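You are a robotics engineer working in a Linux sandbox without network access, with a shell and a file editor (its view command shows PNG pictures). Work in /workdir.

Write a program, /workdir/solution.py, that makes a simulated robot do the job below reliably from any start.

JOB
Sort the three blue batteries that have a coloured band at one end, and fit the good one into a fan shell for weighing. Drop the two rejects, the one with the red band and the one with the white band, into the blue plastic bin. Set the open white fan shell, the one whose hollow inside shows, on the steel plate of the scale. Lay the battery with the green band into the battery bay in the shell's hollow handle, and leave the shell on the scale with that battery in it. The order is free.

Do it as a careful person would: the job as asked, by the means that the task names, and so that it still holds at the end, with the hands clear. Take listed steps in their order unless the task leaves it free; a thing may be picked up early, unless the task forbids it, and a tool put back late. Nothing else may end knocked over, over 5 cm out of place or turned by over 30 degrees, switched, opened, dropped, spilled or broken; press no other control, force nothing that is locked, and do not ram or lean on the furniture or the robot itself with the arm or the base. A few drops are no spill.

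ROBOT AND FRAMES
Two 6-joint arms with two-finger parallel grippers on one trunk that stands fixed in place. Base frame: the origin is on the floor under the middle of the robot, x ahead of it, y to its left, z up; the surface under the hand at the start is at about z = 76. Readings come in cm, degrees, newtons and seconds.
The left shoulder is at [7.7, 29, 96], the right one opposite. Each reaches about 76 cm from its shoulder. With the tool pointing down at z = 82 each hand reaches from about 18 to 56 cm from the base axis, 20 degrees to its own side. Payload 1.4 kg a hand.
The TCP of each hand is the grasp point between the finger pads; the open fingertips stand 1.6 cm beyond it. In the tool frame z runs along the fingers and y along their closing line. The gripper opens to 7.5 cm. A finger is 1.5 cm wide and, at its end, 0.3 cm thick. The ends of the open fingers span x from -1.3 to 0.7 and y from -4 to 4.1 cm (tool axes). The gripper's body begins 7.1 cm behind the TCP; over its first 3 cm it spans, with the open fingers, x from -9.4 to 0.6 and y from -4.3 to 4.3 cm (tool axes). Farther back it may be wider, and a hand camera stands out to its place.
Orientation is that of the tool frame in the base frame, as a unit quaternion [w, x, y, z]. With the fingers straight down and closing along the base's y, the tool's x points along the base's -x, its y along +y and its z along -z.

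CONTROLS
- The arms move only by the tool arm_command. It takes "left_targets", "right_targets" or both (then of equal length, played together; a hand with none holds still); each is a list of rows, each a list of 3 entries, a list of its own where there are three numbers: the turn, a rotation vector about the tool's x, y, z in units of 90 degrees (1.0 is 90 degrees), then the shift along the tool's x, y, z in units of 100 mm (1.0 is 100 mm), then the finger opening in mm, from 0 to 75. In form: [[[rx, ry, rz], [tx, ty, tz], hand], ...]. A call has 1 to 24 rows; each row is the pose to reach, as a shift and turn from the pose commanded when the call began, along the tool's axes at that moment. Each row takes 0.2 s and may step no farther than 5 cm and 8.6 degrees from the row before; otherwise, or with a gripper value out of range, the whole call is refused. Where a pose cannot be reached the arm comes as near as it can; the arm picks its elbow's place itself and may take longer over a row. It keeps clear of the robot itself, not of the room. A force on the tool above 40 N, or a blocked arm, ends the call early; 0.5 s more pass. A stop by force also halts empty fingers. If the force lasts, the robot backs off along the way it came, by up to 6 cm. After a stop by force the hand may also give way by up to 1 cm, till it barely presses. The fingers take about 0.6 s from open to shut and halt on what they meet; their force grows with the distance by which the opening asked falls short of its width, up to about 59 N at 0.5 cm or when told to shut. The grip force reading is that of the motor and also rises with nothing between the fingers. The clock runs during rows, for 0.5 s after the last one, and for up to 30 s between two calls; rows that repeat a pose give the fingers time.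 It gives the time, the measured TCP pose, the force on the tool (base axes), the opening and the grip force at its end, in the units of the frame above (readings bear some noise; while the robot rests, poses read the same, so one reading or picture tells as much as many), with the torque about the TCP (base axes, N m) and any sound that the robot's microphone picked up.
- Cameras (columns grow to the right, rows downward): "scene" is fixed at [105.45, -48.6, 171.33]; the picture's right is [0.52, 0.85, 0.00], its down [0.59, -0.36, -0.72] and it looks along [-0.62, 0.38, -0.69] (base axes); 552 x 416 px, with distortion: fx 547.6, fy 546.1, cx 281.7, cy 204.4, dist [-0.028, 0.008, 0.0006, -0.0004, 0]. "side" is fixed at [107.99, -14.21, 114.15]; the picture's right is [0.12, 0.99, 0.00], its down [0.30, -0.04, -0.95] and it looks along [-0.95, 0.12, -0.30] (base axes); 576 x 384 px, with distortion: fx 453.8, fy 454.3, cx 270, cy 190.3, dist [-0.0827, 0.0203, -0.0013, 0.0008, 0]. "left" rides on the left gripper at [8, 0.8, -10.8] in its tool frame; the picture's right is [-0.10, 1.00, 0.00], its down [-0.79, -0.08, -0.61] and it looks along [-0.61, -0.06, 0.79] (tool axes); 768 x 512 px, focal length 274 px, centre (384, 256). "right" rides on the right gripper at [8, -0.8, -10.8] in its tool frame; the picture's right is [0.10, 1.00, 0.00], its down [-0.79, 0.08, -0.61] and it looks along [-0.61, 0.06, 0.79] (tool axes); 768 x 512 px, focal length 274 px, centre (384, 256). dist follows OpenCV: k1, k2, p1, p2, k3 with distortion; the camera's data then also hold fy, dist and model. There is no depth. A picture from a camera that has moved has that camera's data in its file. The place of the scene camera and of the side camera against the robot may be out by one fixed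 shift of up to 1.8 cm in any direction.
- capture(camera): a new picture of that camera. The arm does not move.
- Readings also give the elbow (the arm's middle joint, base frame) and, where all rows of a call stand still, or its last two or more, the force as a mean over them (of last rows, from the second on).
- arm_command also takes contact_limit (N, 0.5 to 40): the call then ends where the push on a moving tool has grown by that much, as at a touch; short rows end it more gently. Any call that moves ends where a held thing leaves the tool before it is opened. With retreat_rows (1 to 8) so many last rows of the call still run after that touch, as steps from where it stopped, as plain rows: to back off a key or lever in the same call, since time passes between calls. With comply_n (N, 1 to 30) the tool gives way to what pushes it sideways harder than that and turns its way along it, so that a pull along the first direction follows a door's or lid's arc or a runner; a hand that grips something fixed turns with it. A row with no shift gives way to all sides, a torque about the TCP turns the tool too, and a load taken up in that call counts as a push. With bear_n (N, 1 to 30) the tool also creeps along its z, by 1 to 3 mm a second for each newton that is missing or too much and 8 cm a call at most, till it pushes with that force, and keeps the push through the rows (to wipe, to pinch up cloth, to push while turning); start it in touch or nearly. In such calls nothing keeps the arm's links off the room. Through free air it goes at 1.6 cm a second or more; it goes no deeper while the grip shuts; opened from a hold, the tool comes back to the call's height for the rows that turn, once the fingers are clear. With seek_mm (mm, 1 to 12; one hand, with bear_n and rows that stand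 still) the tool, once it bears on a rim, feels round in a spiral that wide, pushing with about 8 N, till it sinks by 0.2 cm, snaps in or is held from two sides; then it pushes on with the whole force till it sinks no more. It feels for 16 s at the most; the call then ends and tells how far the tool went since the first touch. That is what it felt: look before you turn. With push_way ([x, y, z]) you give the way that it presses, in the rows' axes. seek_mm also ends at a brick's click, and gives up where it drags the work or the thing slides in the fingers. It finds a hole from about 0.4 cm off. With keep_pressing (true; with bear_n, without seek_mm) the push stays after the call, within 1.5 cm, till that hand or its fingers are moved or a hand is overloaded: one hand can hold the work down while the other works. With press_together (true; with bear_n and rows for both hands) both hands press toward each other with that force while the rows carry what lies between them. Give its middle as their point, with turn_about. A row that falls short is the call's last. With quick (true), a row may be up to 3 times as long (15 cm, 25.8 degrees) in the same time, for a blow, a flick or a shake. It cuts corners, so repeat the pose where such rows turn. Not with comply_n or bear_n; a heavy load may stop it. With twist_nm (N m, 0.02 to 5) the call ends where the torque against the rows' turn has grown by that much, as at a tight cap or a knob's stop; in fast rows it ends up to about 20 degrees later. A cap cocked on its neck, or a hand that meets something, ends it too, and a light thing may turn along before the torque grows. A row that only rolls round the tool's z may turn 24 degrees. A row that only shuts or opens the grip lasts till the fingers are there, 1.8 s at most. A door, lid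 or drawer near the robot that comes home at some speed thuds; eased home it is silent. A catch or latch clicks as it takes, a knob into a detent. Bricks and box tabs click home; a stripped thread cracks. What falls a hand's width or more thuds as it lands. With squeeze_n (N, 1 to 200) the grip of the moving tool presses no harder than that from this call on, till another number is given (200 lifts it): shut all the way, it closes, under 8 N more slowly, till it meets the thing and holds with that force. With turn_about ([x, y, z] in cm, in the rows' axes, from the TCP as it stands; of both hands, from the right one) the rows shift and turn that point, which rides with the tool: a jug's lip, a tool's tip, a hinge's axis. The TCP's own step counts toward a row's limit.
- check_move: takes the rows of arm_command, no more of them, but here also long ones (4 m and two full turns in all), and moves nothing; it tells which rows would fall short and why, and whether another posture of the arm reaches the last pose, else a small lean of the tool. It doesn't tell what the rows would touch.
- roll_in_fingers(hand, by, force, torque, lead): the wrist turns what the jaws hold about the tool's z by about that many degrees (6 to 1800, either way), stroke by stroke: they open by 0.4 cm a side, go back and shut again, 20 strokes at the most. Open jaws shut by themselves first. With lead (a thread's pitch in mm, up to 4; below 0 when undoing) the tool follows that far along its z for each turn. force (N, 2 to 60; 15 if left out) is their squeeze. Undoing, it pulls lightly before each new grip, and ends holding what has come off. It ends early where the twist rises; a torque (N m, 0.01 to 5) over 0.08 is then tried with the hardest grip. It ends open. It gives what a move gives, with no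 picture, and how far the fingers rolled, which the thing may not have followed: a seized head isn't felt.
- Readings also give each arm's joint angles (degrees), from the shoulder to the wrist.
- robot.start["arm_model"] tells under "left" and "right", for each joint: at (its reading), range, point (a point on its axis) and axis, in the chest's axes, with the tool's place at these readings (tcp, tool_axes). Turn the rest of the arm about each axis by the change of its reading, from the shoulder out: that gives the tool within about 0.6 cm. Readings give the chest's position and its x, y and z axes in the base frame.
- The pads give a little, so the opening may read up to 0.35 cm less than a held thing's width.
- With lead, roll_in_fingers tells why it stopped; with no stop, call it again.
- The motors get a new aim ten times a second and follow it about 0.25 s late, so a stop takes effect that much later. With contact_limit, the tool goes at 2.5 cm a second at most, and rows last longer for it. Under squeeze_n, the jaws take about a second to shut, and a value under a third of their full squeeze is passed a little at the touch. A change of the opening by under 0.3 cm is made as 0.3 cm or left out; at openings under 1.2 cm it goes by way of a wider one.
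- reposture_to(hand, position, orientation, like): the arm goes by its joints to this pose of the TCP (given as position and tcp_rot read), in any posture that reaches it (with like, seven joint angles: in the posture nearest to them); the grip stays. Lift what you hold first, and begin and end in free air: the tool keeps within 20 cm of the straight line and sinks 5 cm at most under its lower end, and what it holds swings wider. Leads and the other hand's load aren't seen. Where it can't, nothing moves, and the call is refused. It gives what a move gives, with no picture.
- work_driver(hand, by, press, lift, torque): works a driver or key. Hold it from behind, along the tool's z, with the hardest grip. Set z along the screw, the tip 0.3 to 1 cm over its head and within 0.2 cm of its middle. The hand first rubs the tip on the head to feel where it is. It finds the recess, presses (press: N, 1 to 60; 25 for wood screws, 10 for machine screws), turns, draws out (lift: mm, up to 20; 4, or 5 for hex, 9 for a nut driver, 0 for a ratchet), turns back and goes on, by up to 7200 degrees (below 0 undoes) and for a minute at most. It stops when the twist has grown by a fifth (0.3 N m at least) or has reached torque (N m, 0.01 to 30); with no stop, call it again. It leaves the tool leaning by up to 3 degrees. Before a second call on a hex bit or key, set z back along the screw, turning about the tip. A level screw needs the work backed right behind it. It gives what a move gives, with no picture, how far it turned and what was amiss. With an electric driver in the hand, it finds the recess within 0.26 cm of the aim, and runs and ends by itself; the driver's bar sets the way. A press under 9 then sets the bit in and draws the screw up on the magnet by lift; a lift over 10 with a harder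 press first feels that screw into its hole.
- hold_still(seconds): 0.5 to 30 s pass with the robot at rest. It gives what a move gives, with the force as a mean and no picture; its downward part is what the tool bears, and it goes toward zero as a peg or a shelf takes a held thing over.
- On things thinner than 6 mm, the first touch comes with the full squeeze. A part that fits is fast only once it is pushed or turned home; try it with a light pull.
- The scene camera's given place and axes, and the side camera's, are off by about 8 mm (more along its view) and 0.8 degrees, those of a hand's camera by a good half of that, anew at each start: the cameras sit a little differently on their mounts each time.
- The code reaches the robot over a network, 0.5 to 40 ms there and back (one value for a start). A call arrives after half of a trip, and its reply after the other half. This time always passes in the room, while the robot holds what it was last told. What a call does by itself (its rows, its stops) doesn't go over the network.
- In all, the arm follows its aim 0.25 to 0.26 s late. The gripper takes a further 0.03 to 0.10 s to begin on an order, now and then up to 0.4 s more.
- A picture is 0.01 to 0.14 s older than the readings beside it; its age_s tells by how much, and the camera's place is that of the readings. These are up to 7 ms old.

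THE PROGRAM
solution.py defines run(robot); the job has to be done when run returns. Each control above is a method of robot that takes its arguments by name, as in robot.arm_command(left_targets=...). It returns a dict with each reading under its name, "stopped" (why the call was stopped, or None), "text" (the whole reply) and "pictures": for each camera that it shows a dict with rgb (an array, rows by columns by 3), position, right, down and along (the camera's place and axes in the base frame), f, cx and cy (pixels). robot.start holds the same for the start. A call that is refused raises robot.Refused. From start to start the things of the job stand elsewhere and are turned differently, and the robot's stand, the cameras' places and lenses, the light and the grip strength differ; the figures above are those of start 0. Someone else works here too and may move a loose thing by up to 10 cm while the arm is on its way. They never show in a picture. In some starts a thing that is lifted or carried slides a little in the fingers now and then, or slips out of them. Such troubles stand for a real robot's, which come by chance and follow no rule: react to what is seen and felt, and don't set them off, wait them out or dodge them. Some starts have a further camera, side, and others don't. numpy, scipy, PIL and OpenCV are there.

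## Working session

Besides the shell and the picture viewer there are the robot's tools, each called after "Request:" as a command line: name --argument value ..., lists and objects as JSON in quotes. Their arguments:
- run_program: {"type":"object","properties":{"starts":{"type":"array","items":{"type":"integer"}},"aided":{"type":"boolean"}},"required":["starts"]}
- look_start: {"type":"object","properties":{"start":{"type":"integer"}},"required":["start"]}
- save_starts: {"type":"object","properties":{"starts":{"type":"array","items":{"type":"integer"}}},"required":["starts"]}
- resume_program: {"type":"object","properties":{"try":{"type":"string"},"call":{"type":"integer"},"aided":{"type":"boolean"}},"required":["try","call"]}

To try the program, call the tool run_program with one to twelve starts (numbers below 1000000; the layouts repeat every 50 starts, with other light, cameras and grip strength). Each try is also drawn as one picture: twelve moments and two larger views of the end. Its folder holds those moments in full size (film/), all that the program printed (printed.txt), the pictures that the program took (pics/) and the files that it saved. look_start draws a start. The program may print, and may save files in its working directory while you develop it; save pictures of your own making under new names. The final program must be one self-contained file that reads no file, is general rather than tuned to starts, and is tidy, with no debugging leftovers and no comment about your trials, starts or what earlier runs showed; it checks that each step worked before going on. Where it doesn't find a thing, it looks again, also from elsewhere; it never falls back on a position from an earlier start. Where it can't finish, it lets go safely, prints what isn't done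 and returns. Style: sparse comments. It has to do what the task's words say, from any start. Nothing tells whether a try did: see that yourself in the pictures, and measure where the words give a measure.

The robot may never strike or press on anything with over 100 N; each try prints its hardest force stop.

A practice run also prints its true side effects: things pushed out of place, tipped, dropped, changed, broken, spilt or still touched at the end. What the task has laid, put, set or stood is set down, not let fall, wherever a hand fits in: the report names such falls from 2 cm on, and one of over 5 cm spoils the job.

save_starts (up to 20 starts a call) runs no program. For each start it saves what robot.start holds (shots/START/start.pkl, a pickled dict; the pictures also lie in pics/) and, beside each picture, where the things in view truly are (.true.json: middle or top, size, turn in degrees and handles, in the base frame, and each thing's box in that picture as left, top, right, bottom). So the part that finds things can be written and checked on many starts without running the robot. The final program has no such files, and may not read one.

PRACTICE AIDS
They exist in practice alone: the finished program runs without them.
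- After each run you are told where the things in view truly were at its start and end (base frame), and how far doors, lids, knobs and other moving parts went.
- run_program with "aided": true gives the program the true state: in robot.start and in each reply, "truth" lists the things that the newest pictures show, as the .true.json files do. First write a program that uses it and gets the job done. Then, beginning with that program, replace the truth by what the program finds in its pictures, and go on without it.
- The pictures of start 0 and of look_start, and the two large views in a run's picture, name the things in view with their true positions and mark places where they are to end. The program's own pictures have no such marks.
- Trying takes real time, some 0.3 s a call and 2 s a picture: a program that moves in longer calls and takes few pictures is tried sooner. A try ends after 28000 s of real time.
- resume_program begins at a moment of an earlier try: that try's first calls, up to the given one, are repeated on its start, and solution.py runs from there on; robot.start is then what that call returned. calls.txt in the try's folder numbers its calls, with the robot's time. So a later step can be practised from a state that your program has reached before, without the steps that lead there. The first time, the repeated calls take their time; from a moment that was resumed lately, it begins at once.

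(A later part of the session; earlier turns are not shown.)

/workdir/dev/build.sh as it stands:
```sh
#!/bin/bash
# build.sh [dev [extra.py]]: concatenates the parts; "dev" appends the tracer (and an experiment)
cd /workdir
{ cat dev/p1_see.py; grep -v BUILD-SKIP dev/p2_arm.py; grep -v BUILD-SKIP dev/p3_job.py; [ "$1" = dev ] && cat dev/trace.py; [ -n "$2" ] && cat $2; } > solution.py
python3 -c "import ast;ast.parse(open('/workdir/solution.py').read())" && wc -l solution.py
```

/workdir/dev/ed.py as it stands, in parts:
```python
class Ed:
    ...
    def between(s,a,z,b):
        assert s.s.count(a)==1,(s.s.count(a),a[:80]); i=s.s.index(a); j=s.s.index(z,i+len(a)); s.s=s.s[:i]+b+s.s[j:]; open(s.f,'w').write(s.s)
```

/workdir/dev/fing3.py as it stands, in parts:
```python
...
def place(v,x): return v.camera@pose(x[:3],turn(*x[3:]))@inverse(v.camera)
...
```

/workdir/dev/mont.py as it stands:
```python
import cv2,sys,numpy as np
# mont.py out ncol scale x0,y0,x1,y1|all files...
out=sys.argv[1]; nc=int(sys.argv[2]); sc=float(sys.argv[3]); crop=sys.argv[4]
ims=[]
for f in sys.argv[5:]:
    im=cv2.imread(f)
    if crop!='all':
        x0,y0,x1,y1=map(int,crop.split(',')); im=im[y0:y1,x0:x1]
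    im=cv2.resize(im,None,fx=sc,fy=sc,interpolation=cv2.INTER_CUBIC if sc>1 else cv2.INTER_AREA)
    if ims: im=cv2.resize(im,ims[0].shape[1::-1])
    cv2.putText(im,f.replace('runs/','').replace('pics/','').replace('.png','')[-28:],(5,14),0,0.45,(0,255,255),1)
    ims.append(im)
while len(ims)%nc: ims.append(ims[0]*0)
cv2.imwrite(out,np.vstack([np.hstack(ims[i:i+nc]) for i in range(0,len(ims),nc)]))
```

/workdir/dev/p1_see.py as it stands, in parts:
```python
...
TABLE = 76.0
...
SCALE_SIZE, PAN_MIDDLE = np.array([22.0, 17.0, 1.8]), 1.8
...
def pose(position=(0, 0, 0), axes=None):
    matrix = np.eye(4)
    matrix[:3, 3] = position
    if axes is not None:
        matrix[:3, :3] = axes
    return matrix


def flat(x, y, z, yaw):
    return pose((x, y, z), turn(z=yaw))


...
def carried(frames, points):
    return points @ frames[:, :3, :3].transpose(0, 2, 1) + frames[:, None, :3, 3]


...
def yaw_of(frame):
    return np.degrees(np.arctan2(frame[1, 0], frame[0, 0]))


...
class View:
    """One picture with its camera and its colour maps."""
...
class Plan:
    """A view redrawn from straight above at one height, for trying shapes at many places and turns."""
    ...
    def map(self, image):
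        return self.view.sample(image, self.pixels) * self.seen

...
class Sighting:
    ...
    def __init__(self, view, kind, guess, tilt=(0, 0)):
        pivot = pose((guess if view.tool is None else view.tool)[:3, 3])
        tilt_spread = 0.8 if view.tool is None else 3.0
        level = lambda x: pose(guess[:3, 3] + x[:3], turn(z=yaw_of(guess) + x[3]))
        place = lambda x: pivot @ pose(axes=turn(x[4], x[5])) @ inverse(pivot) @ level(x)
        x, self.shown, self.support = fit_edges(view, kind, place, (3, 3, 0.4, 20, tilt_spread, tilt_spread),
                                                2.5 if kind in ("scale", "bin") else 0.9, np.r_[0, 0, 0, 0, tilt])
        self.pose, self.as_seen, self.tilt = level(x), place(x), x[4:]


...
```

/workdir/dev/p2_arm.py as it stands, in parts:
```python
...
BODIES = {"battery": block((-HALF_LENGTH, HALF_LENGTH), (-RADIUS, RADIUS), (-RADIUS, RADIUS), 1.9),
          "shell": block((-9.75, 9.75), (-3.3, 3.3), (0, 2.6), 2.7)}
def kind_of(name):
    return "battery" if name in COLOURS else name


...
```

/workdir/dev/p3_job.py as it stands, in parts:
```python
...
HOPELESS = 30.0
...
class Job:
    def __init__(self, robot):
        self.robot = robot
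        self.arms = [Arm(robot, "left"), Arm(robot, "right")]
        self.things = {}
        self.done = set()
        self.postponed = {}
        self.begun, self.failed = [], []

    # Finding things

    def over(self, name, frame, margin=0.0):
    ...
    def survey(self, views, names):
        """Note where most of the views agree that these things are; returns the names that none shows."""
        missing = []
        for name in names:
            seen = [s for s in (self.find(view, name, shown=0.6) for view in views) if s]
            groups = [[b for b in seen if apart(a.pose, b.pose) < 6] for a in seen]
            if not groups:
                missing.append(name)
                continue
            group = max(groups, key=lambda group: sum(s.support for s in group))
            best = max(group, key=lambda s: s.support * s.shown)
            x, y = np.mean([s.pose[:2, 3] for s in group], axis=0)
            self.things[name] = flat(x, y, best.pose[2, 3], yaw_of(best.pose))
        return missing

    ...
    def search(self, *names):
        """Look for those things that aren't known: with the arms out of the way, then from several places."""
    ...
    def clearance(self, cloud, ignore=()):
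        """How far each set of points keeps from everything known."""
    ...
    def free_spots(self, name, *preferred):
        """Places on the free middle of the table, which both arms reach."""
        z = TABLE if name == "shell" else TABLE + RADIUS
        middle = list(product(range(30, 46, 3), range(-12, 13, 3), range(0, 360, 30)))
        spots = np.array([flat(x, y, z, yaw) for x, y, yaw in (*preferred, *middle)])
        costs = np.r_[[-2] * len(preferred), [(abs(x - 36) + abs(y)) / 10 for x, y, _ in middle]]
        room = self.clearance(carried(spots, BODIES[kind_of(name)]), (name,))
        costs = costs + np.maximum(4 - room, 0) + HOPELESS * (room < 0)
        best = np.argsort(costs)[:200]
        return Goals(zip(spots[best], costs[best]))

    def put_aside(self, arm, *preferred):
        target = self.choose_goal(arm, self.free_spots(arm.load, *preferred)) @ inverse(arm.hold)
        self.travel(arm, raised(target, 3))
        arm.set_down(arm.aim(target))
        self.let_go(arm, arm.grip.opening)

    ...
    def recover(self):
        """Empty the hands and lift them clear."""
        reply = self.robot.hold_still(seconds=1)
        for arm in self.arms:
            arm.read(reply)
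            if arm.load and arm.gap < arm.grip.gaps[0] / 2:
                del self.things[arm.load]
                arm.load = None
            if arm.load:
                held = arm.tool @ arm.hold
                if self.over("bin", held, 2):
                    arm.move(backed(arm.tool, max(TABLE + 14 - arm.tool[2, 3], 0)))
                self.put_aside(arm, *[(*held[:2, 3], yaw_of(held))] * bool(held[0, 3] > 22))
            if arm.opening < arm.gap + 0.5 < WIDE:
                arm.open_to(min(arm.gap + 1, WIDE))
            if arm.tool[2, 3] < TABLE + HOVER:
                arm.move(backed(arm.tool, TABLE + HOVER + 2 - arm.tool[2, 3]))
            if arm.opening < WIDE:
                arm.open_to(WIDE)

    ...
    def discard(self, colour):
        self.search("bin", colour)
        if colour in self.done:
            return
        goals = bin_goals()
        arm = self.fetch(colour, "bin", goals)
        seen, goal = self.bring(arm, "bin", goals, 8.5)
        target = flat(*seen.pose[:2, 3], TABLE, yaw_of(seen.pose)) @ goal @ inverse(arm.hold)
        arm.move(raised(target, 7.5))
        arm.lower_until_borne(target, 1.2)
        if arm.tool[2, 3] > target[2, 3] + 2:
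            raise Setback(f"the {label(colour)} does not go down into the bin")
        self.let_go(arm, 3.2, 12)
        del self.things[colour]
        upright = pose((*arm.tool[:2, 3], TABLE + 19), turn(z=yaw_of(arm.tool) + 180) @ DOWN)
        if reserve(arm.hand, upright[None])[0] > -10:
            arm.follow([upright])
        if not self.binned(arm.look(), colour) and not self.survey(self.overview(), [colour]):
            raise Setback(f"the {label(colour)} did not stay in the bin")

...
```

View /tmp/m.png

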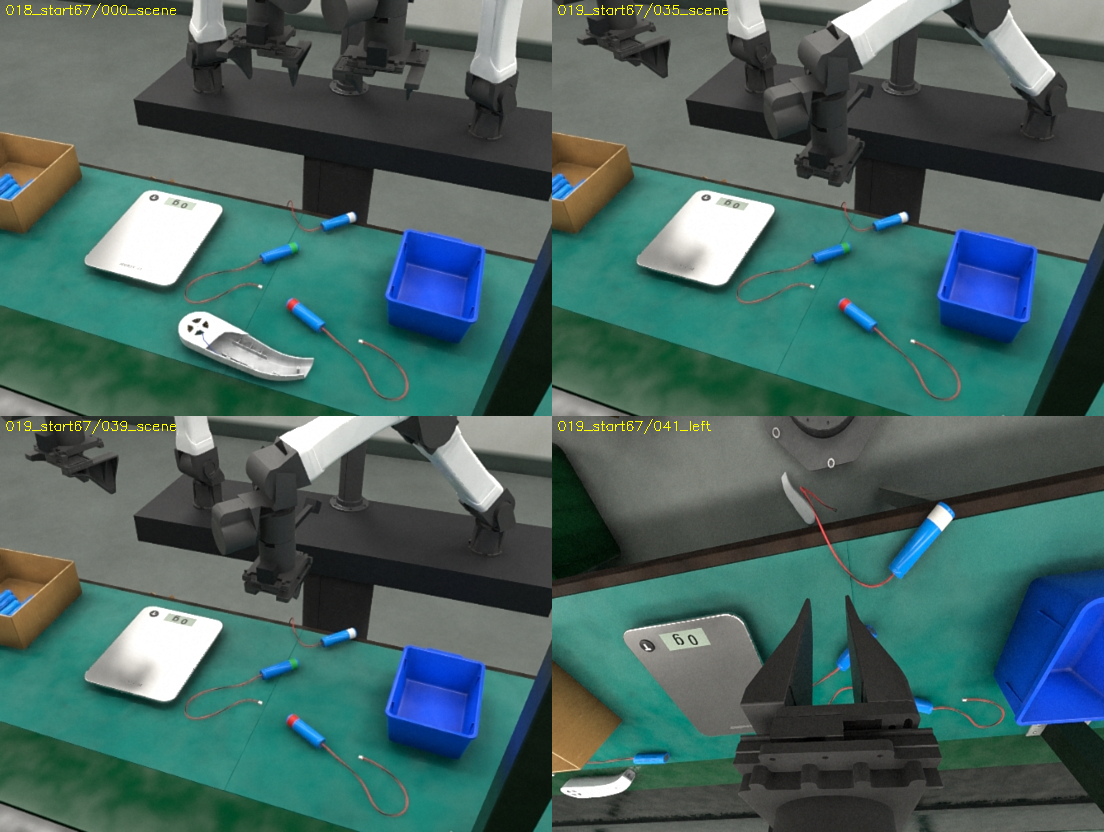

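```bash
cd /workdir/dev; cat > t_edge.py <<'E'
import pickle,json,glob
from p1_see import *
for s in range(40):
    st=pickle.load(open(f'../shots/{s}/start.pkl','rb'))
    T={}
    for f in glob.glob(f'../shots/{s}/pics/*.true.json'):
        d=json.load(open(f)); d=d if isinstance(d,list) else d.get('things',d)
        for t in d: T[t['name']]=t
    v=View(st['pictures']['scene']); p=Plan(v,TABLE,0.5); m=p.map(v.masks['mat'])
    cols=(p.ys>-20)&(p.ys<20); prof=m[:,cols].mean(axis=1)
    near=p.xs[np.argmax(prof>0.4)]; far=p.xs[len(prof)-1-np.argmax(prof[::-1]>0.4)]
    sc=T['bench scale']['centre']; 
    print(s,'near',near,'far',far,'scale',sc[:2],'d %.1f'%(sc[0]-near),'shell',T['fan shell']['centre'][:2],'bin',T['parts bin']['centre'][:2],'minx %.1f'%(min(T[k]['centre'][0] for k in T if 'ringed' in k and 'plug' not in k)-near))
E
python3 t_edge.py
```

```text
0 near 22.0 far 58.0 scale [36.0, -27.0] d 14.0 shell [51.5, -4.1] bin [46.2, 17.7] minx 4.7
1 near 27.5 far 65.0 scale [41.0, -27.0] d 13.5 shell [58.5, -18.3] bin [46.1, 23.0] minx 7.6
2 near 26.5 far 63.0 scale [41.0, -27.0] d 14.5 shell [57.8, -6.9] bin [43.7, 27.7] minx 8.0
3 near 22.5 far 60.5 scale [41.0, -22.0] d 18.5 shell [59.3, -1.4] bin [47.8, 25.3] minx 12.0
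4 near 22.5 far 60.0 scale [41.0, -22.0] d 18.5 shell [58.0, -2.5] bin [49.3, 27.8] minx 9.8
5 near 29.5 far 66.5 scale [46.0, -32.0] d 16.5 shell [56.3, -11.6] bin [49.4, 22.7] minx 3.7
6 near 19.0 far 56.5 scale [36.0, -22.0] d 17.0 shell [50.3, 3.3] bin [46.0, 29.5] minx 9.8
7 near 21.0 far 57.5 scale [36.0, -27.0] d 15.0 shell [50.1, -3.4] bin [38.4, 22.7] minx 1.2
8 near 18.0 far 56.5 scale [36.0, -22.0] d 18.0 shell [50.2, 4.4] bin [46.4, 30.5] minx 3.7
9 near 28.0 far 65.5 scale [46.0, -22.0] d 18.0 shell [63.8, -0.7] bin [47.9, 24.6] minx 4.7
10 near 21.0 far 58.0 scale [36.0, -27.0] d 15.0 shell [46.2, -1.5] bin [38.9, 27.3] minx 1.2
11 near 21.5 far 59.0 scale [36.0, -22.0] d 14.5 shell [53.5, -2.4] bin [43.4, 31.3] minx 7.7
12 near 23.5 far 60.0 scale [36.0, -22.0] d 12.5 shell [50.8, 8.5] bin [45.3, 30.9] minx 3.4
13 near 17.5 far 56.0 scale [36.0, -22.0] d 18.5 shell [53.5, -2.3] bin [42.0, 25.4] minx 13.8
14 near 20.0 far 57.5 scale [36.0, -27.0] d 16.0 shell [52.6, 3.3] bin [36.8, 19.2] minx 6.6
15 near 20.0 far 57.0 scale [36.0, -22.0] d 16.0 shell [53.5, -2.4] bin [44.6, 32.0] minx 2.2
16 near 21.5 far 57.5 scale [36.0, -27.0] d 14.5 shell [50.3, -8.9] bin [38.8, 22.1] minx 2.2
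17 near 27.5 far 65.5 scale [46.0, -22.0] d 18.5 shell [63.6, 1.0] bin [44.4, 25.4] minx 4.2
18 near 27.0 far 63.0 scale [41.0, -27.0] d 14.0 shell [54.8, -1.8] bin [47.8, 20.6] minx 7.1
19 near 22.5 far 59.0 scale [36.0, -17.0] d 13.5 shell [47.9, 6.2] bin [41.8, 33.2] minx -0.3
20 near 21.5 far 58.0 scale [36.0, -22.0] d 14.5 shell [50.1, 7.9] bin [46.7, 30.5] minx 7.0
21 near 25.0 far 62.0 scale [41.0, -17.0] d 16.0 shell [54.5, 12.0] bin [55.3, 28.4] minx 8.8
22 near 26.0 far 63.0 scale [41.0, -27.0] d 15.0 shell [54.1, -6.1] bin [52.2, 24.8] minx 5.0
23 near 25.5 far 62.5 scale [41.0, -27.0] d 15.5 shell [55.4, -4.9] bin [45.6, 28.2] minx 4.6
24 near 21.5 far 58.0 scale [36.0, -27.0] d 14.5 shell [51.1, 0.6] bin [45.6, 23.6] minx 9.6
25 near 19.0 far 56.0 scale [36.0, -17.0] d 17.0 shell [51.3, 6.3] bin [45.7, 29.4] minx 4.3
26 near 25.0 far 61.5 scale [41.0, -27.0] d 16.0 shell [60.0, -4.3] bin [54.5, 14.3] minx 11.8
27 near 22.5 far 59.5 scale [36.0, -27.0] d 13.5 shell [46.7, -6.0] bin [43.8, 24.5] minx 1.4
28 near 21.0 far 58.0 scale [36.0, -22.0] d 15.0 shell [53.2, -14.3] bin [47.5, 26.1] minx 8.7
29 near 21.5 far 59.0 scale [36.0, -27.0] d 14.5 shell [50.1, -11.2] bin [40.2, 23.9] minx 1.8
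30 near 21.5 far 57.5 scale [36.0, -22.0] d 14.5 shell [50.4, -4.2] bin [49.3, 19.7] minx 3.9
31 near 24.5 far 62.5 scale [41.0, -27.0] d 16.5 shell [55.9, -0.6] bin [46.1, 24.3] minx 11.9
32 near 20.0 far 57.0 scale [36.0, -22.0] d 16.0 shell [50.8, 5.3] bin [46.8, 29.8] minx 8.9
33 near 18.0 far 55.5 scale [36.0, -22.0] d 18.0 shell [54.4, 8.0] bin [42.0, 33.4] minx 9.9
34 near 21.5 far 58.0 scale [36.0, -27.0] d 14.5 shell [50.1, -1.8] bin [42.9, 30.9] minx 13.2
35 near 25.5 far 62.0 scale [41.0, -22.0] d 15.5 shell [54.5, -4.2] bin [49.9, 22.6] minx 3.1
36 near 21.0 far 60.5 scale [36.0, -27.0] d 15.0 shell [47.5, -6.6] bin [51.5, 14.4] minx 5.0
37 near 18.0 far 56.0 scale [36.0, -27.0] d 18.0 shell [49.6, -0.4] bin [43.8, 24.5] minx 5.6
38 near 21.0 far 59.0 scale [36.0, -27.0] d 15.0 shell [45.3, 2.0] bin [45.4, 23.9] minx 4.5
39 near 36.0 far 71.0 scale [46.0, -22.0] d 10.0 shell [60.9, -0.8] bin [48.2, 26.3] minx -4.9
```

```bash
cd /workdir; python3 dev/mont.py /tmp/m.png 2 1.0 all shots/39/pics/000_scene.png shots/19/pics/000_scene.png; python3 - <<'E'
import sys; sys.path.insert(0,'dev')
import pickle,cv2
from p1_see import *
ims=[]
for s in (39,19):
    st=pickle.load(open(f'shots/{s}/start.pkl','rb')); v=View(st['pictures']['scene']); ims.append(cv2.cvtColor(v.masks['mat'].astype('uint8')*255,cv2.COLOR_GRAY2BGR))
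m=cv2.imread('/tmp/m.png'); cv2.imwrite('/tmp/m.png',np.vstack([m,np.hstack(ims)]))
E
```

```text
(no output)
```

View /tmp/m.png

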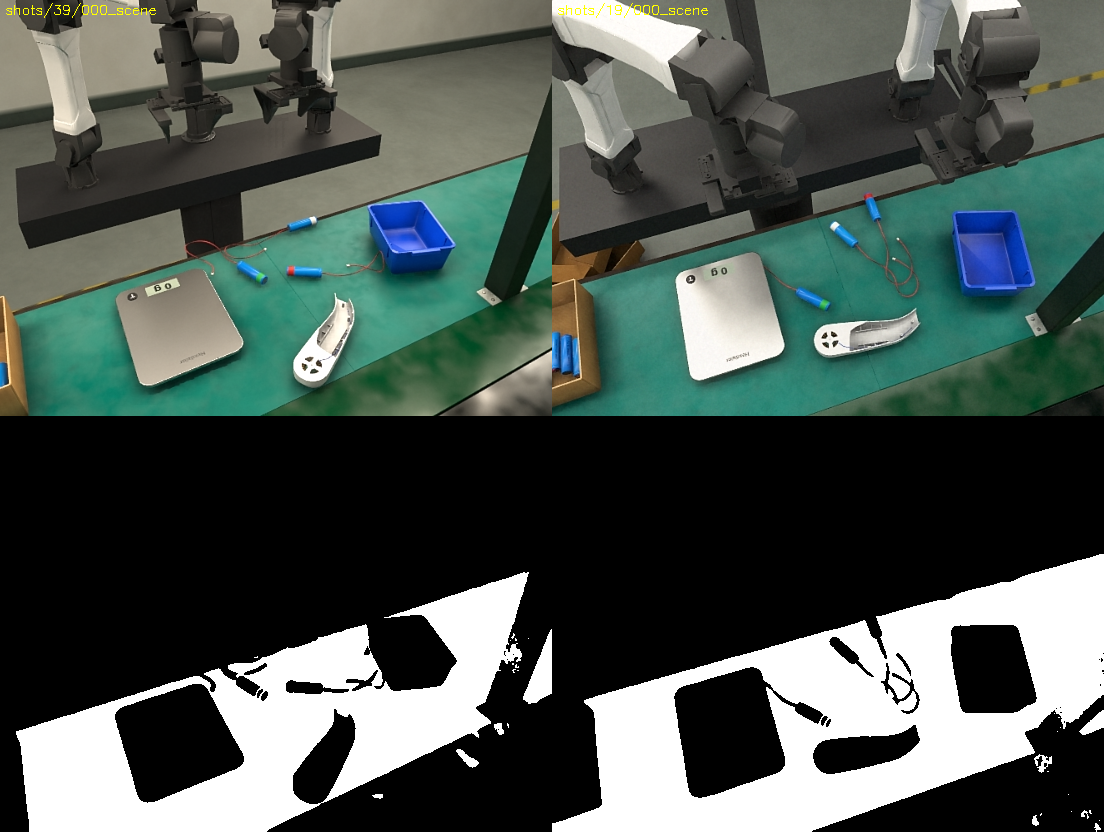

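```bash
cd /workdir/dev; cat ed.py; python3 - <<'E'
from ed import Ed
e=Ed('p3_job.py')
e('''        self.begun, self.failed = [], []

    # Finding''','''        self.begun, self.failed = [], []
        self.near_edge = None

    # Finding''')
e('''            self.things[name] = flat(x, y, best.pose[2, 3], yaw_of(best.pose))
''','''            self.things[name] = flat(x, y, best.guess[2, 3], yaw_of(best.pose))
            if name == "scale" and self.near_edge is None:
                self.near_edge = x - SCALE_SIZE[0] / 2  # The table surely reaches as far as the scale on it.
''')
e.between('''        middle = list(product(range(30, 46, 3)''','''        best = np.argsort(costs)[:200]''','''        middle = list(product(self.near_edge + np.arange(4, 20, 3), range(-12, 13, 3), range(0, 360, 30)))
        spots = np.array([flat(x, y, z, yaw) for x, y, yaw in (*preferred, *middle)])
        costs = np.r_[[-2] * len(preferred), [(abs(x - 36) + abs(y)) / 10 for x, y, _ in middle]]
        bodies = carried(spots, BODIES[kind_of(name)])
        room = self.clearance(bodies, (name,))
        costs += np.maximum(4 - room, 0) + HOPELESS * ((room < 0) | (bodies[..., 0].min(axis=1) < self.near_edge))
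''')
e('''self.put_aside(arm, *[(*held[:2, 3], yaw_of(held))] * bool(held[0, 3] > 22))''','''self.put_aside(arm, (*held[:2, 3], yaw_of(held)))''')
e('''self.search("bin", colour)''','''self.search("scale", "bin", colour)''')
e=Ed('p1_see.py')
e('''        self.pose, self.as_seen, self.tilt = level(x), place(x), x[4:]''','''        self.guess, self.pose, self.as_seen, self.tilt = guess, level(x), place(x), x[4:]''')
E
grep -n "def free_spots" -A 16 p3_job.py; cd ..; dev/build.sh dev
```

```text
class Ed:
    def __init__(s,f): s.f='/workdir/dev/'+f; s.s=open(s.f).read()
    def __call__(s,a,b=''):
        assert s.s.count(a)==1,(s.s.count(a),a[:80]); s.s=s.s.replace(a,b); open(s.f,'w').write(s.s)
    def between(s,a,z,b):
        assert s.s.count(a)==1,(s.s.count(a),a[:80]); i=s.s.index(a); j=s.s.index(z,i+len(a)); s.s=s.s[:i]+b+s.s[j:]; open(s.f,'w').write(s.s)
417:    def free_spots(self, name, *preferred):
418-        """Places on the free middle of the table, which both arms reach."""
419-        z = TABLE if name == "shell" else TABLE + RADIUS
420-        middle = list(product(self.near_edge + np.arange(4, 20, 3), range(-12, 13, 3), range(0, 360, 30)))
421-        spots = np.array([flat(x, y, z, yaw) for x, y, yaw in (*preferred, *middle)])
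422-        costs = np.r_[[-2] * len(preferred), [(abs(x - 36) + abs(y)) / 10 for x, y, _ in middle]]
423-        bodies = carried(spots, BODIES[kind_of(name)])
424-        room = self.clearance(bodies, (name,))
425-        costs += np.maximum(4 - room, 0) + HOPELESS * ((room < 0) | (bodies[..., 0].min(axis=1) < self.near_edge))
426-        best = np.argsort(costs)[:200]
427-        return Goals(zip(spots[best], costs[best]))
428-
429-    def put_aside(self, arm, *preferred):
430-        target = self.choose_goal(arm, self.free_spots(arm.load, *preferred)) @ inverse(arm.hold)
431-        self.travel(arm, raised(target, 3))
432-        arm.set_down(arm.aim(target))
433-        self.let_go(arm, arm.grip.opening)
1333 solution.py
```

```bash
cd /workdir/dev; python3 - <<'E'
from ed import Ed
e=Ed('p3_job.py')
e('''        costs += np.maximum(4 - room, 0) + HOPELESS * ((room < 0) | (bodies[..., 0].min(axis=1) < self.near_edge))
''','''        costs += np.where((room > 0) & (bodies[..., 0].min(axis=1) > self.near_edge), np.maximum(4 - room, 0), np.inf)
''')
E
cd ..; dev/build.sh dev
```

```text
1333 solution.py
```

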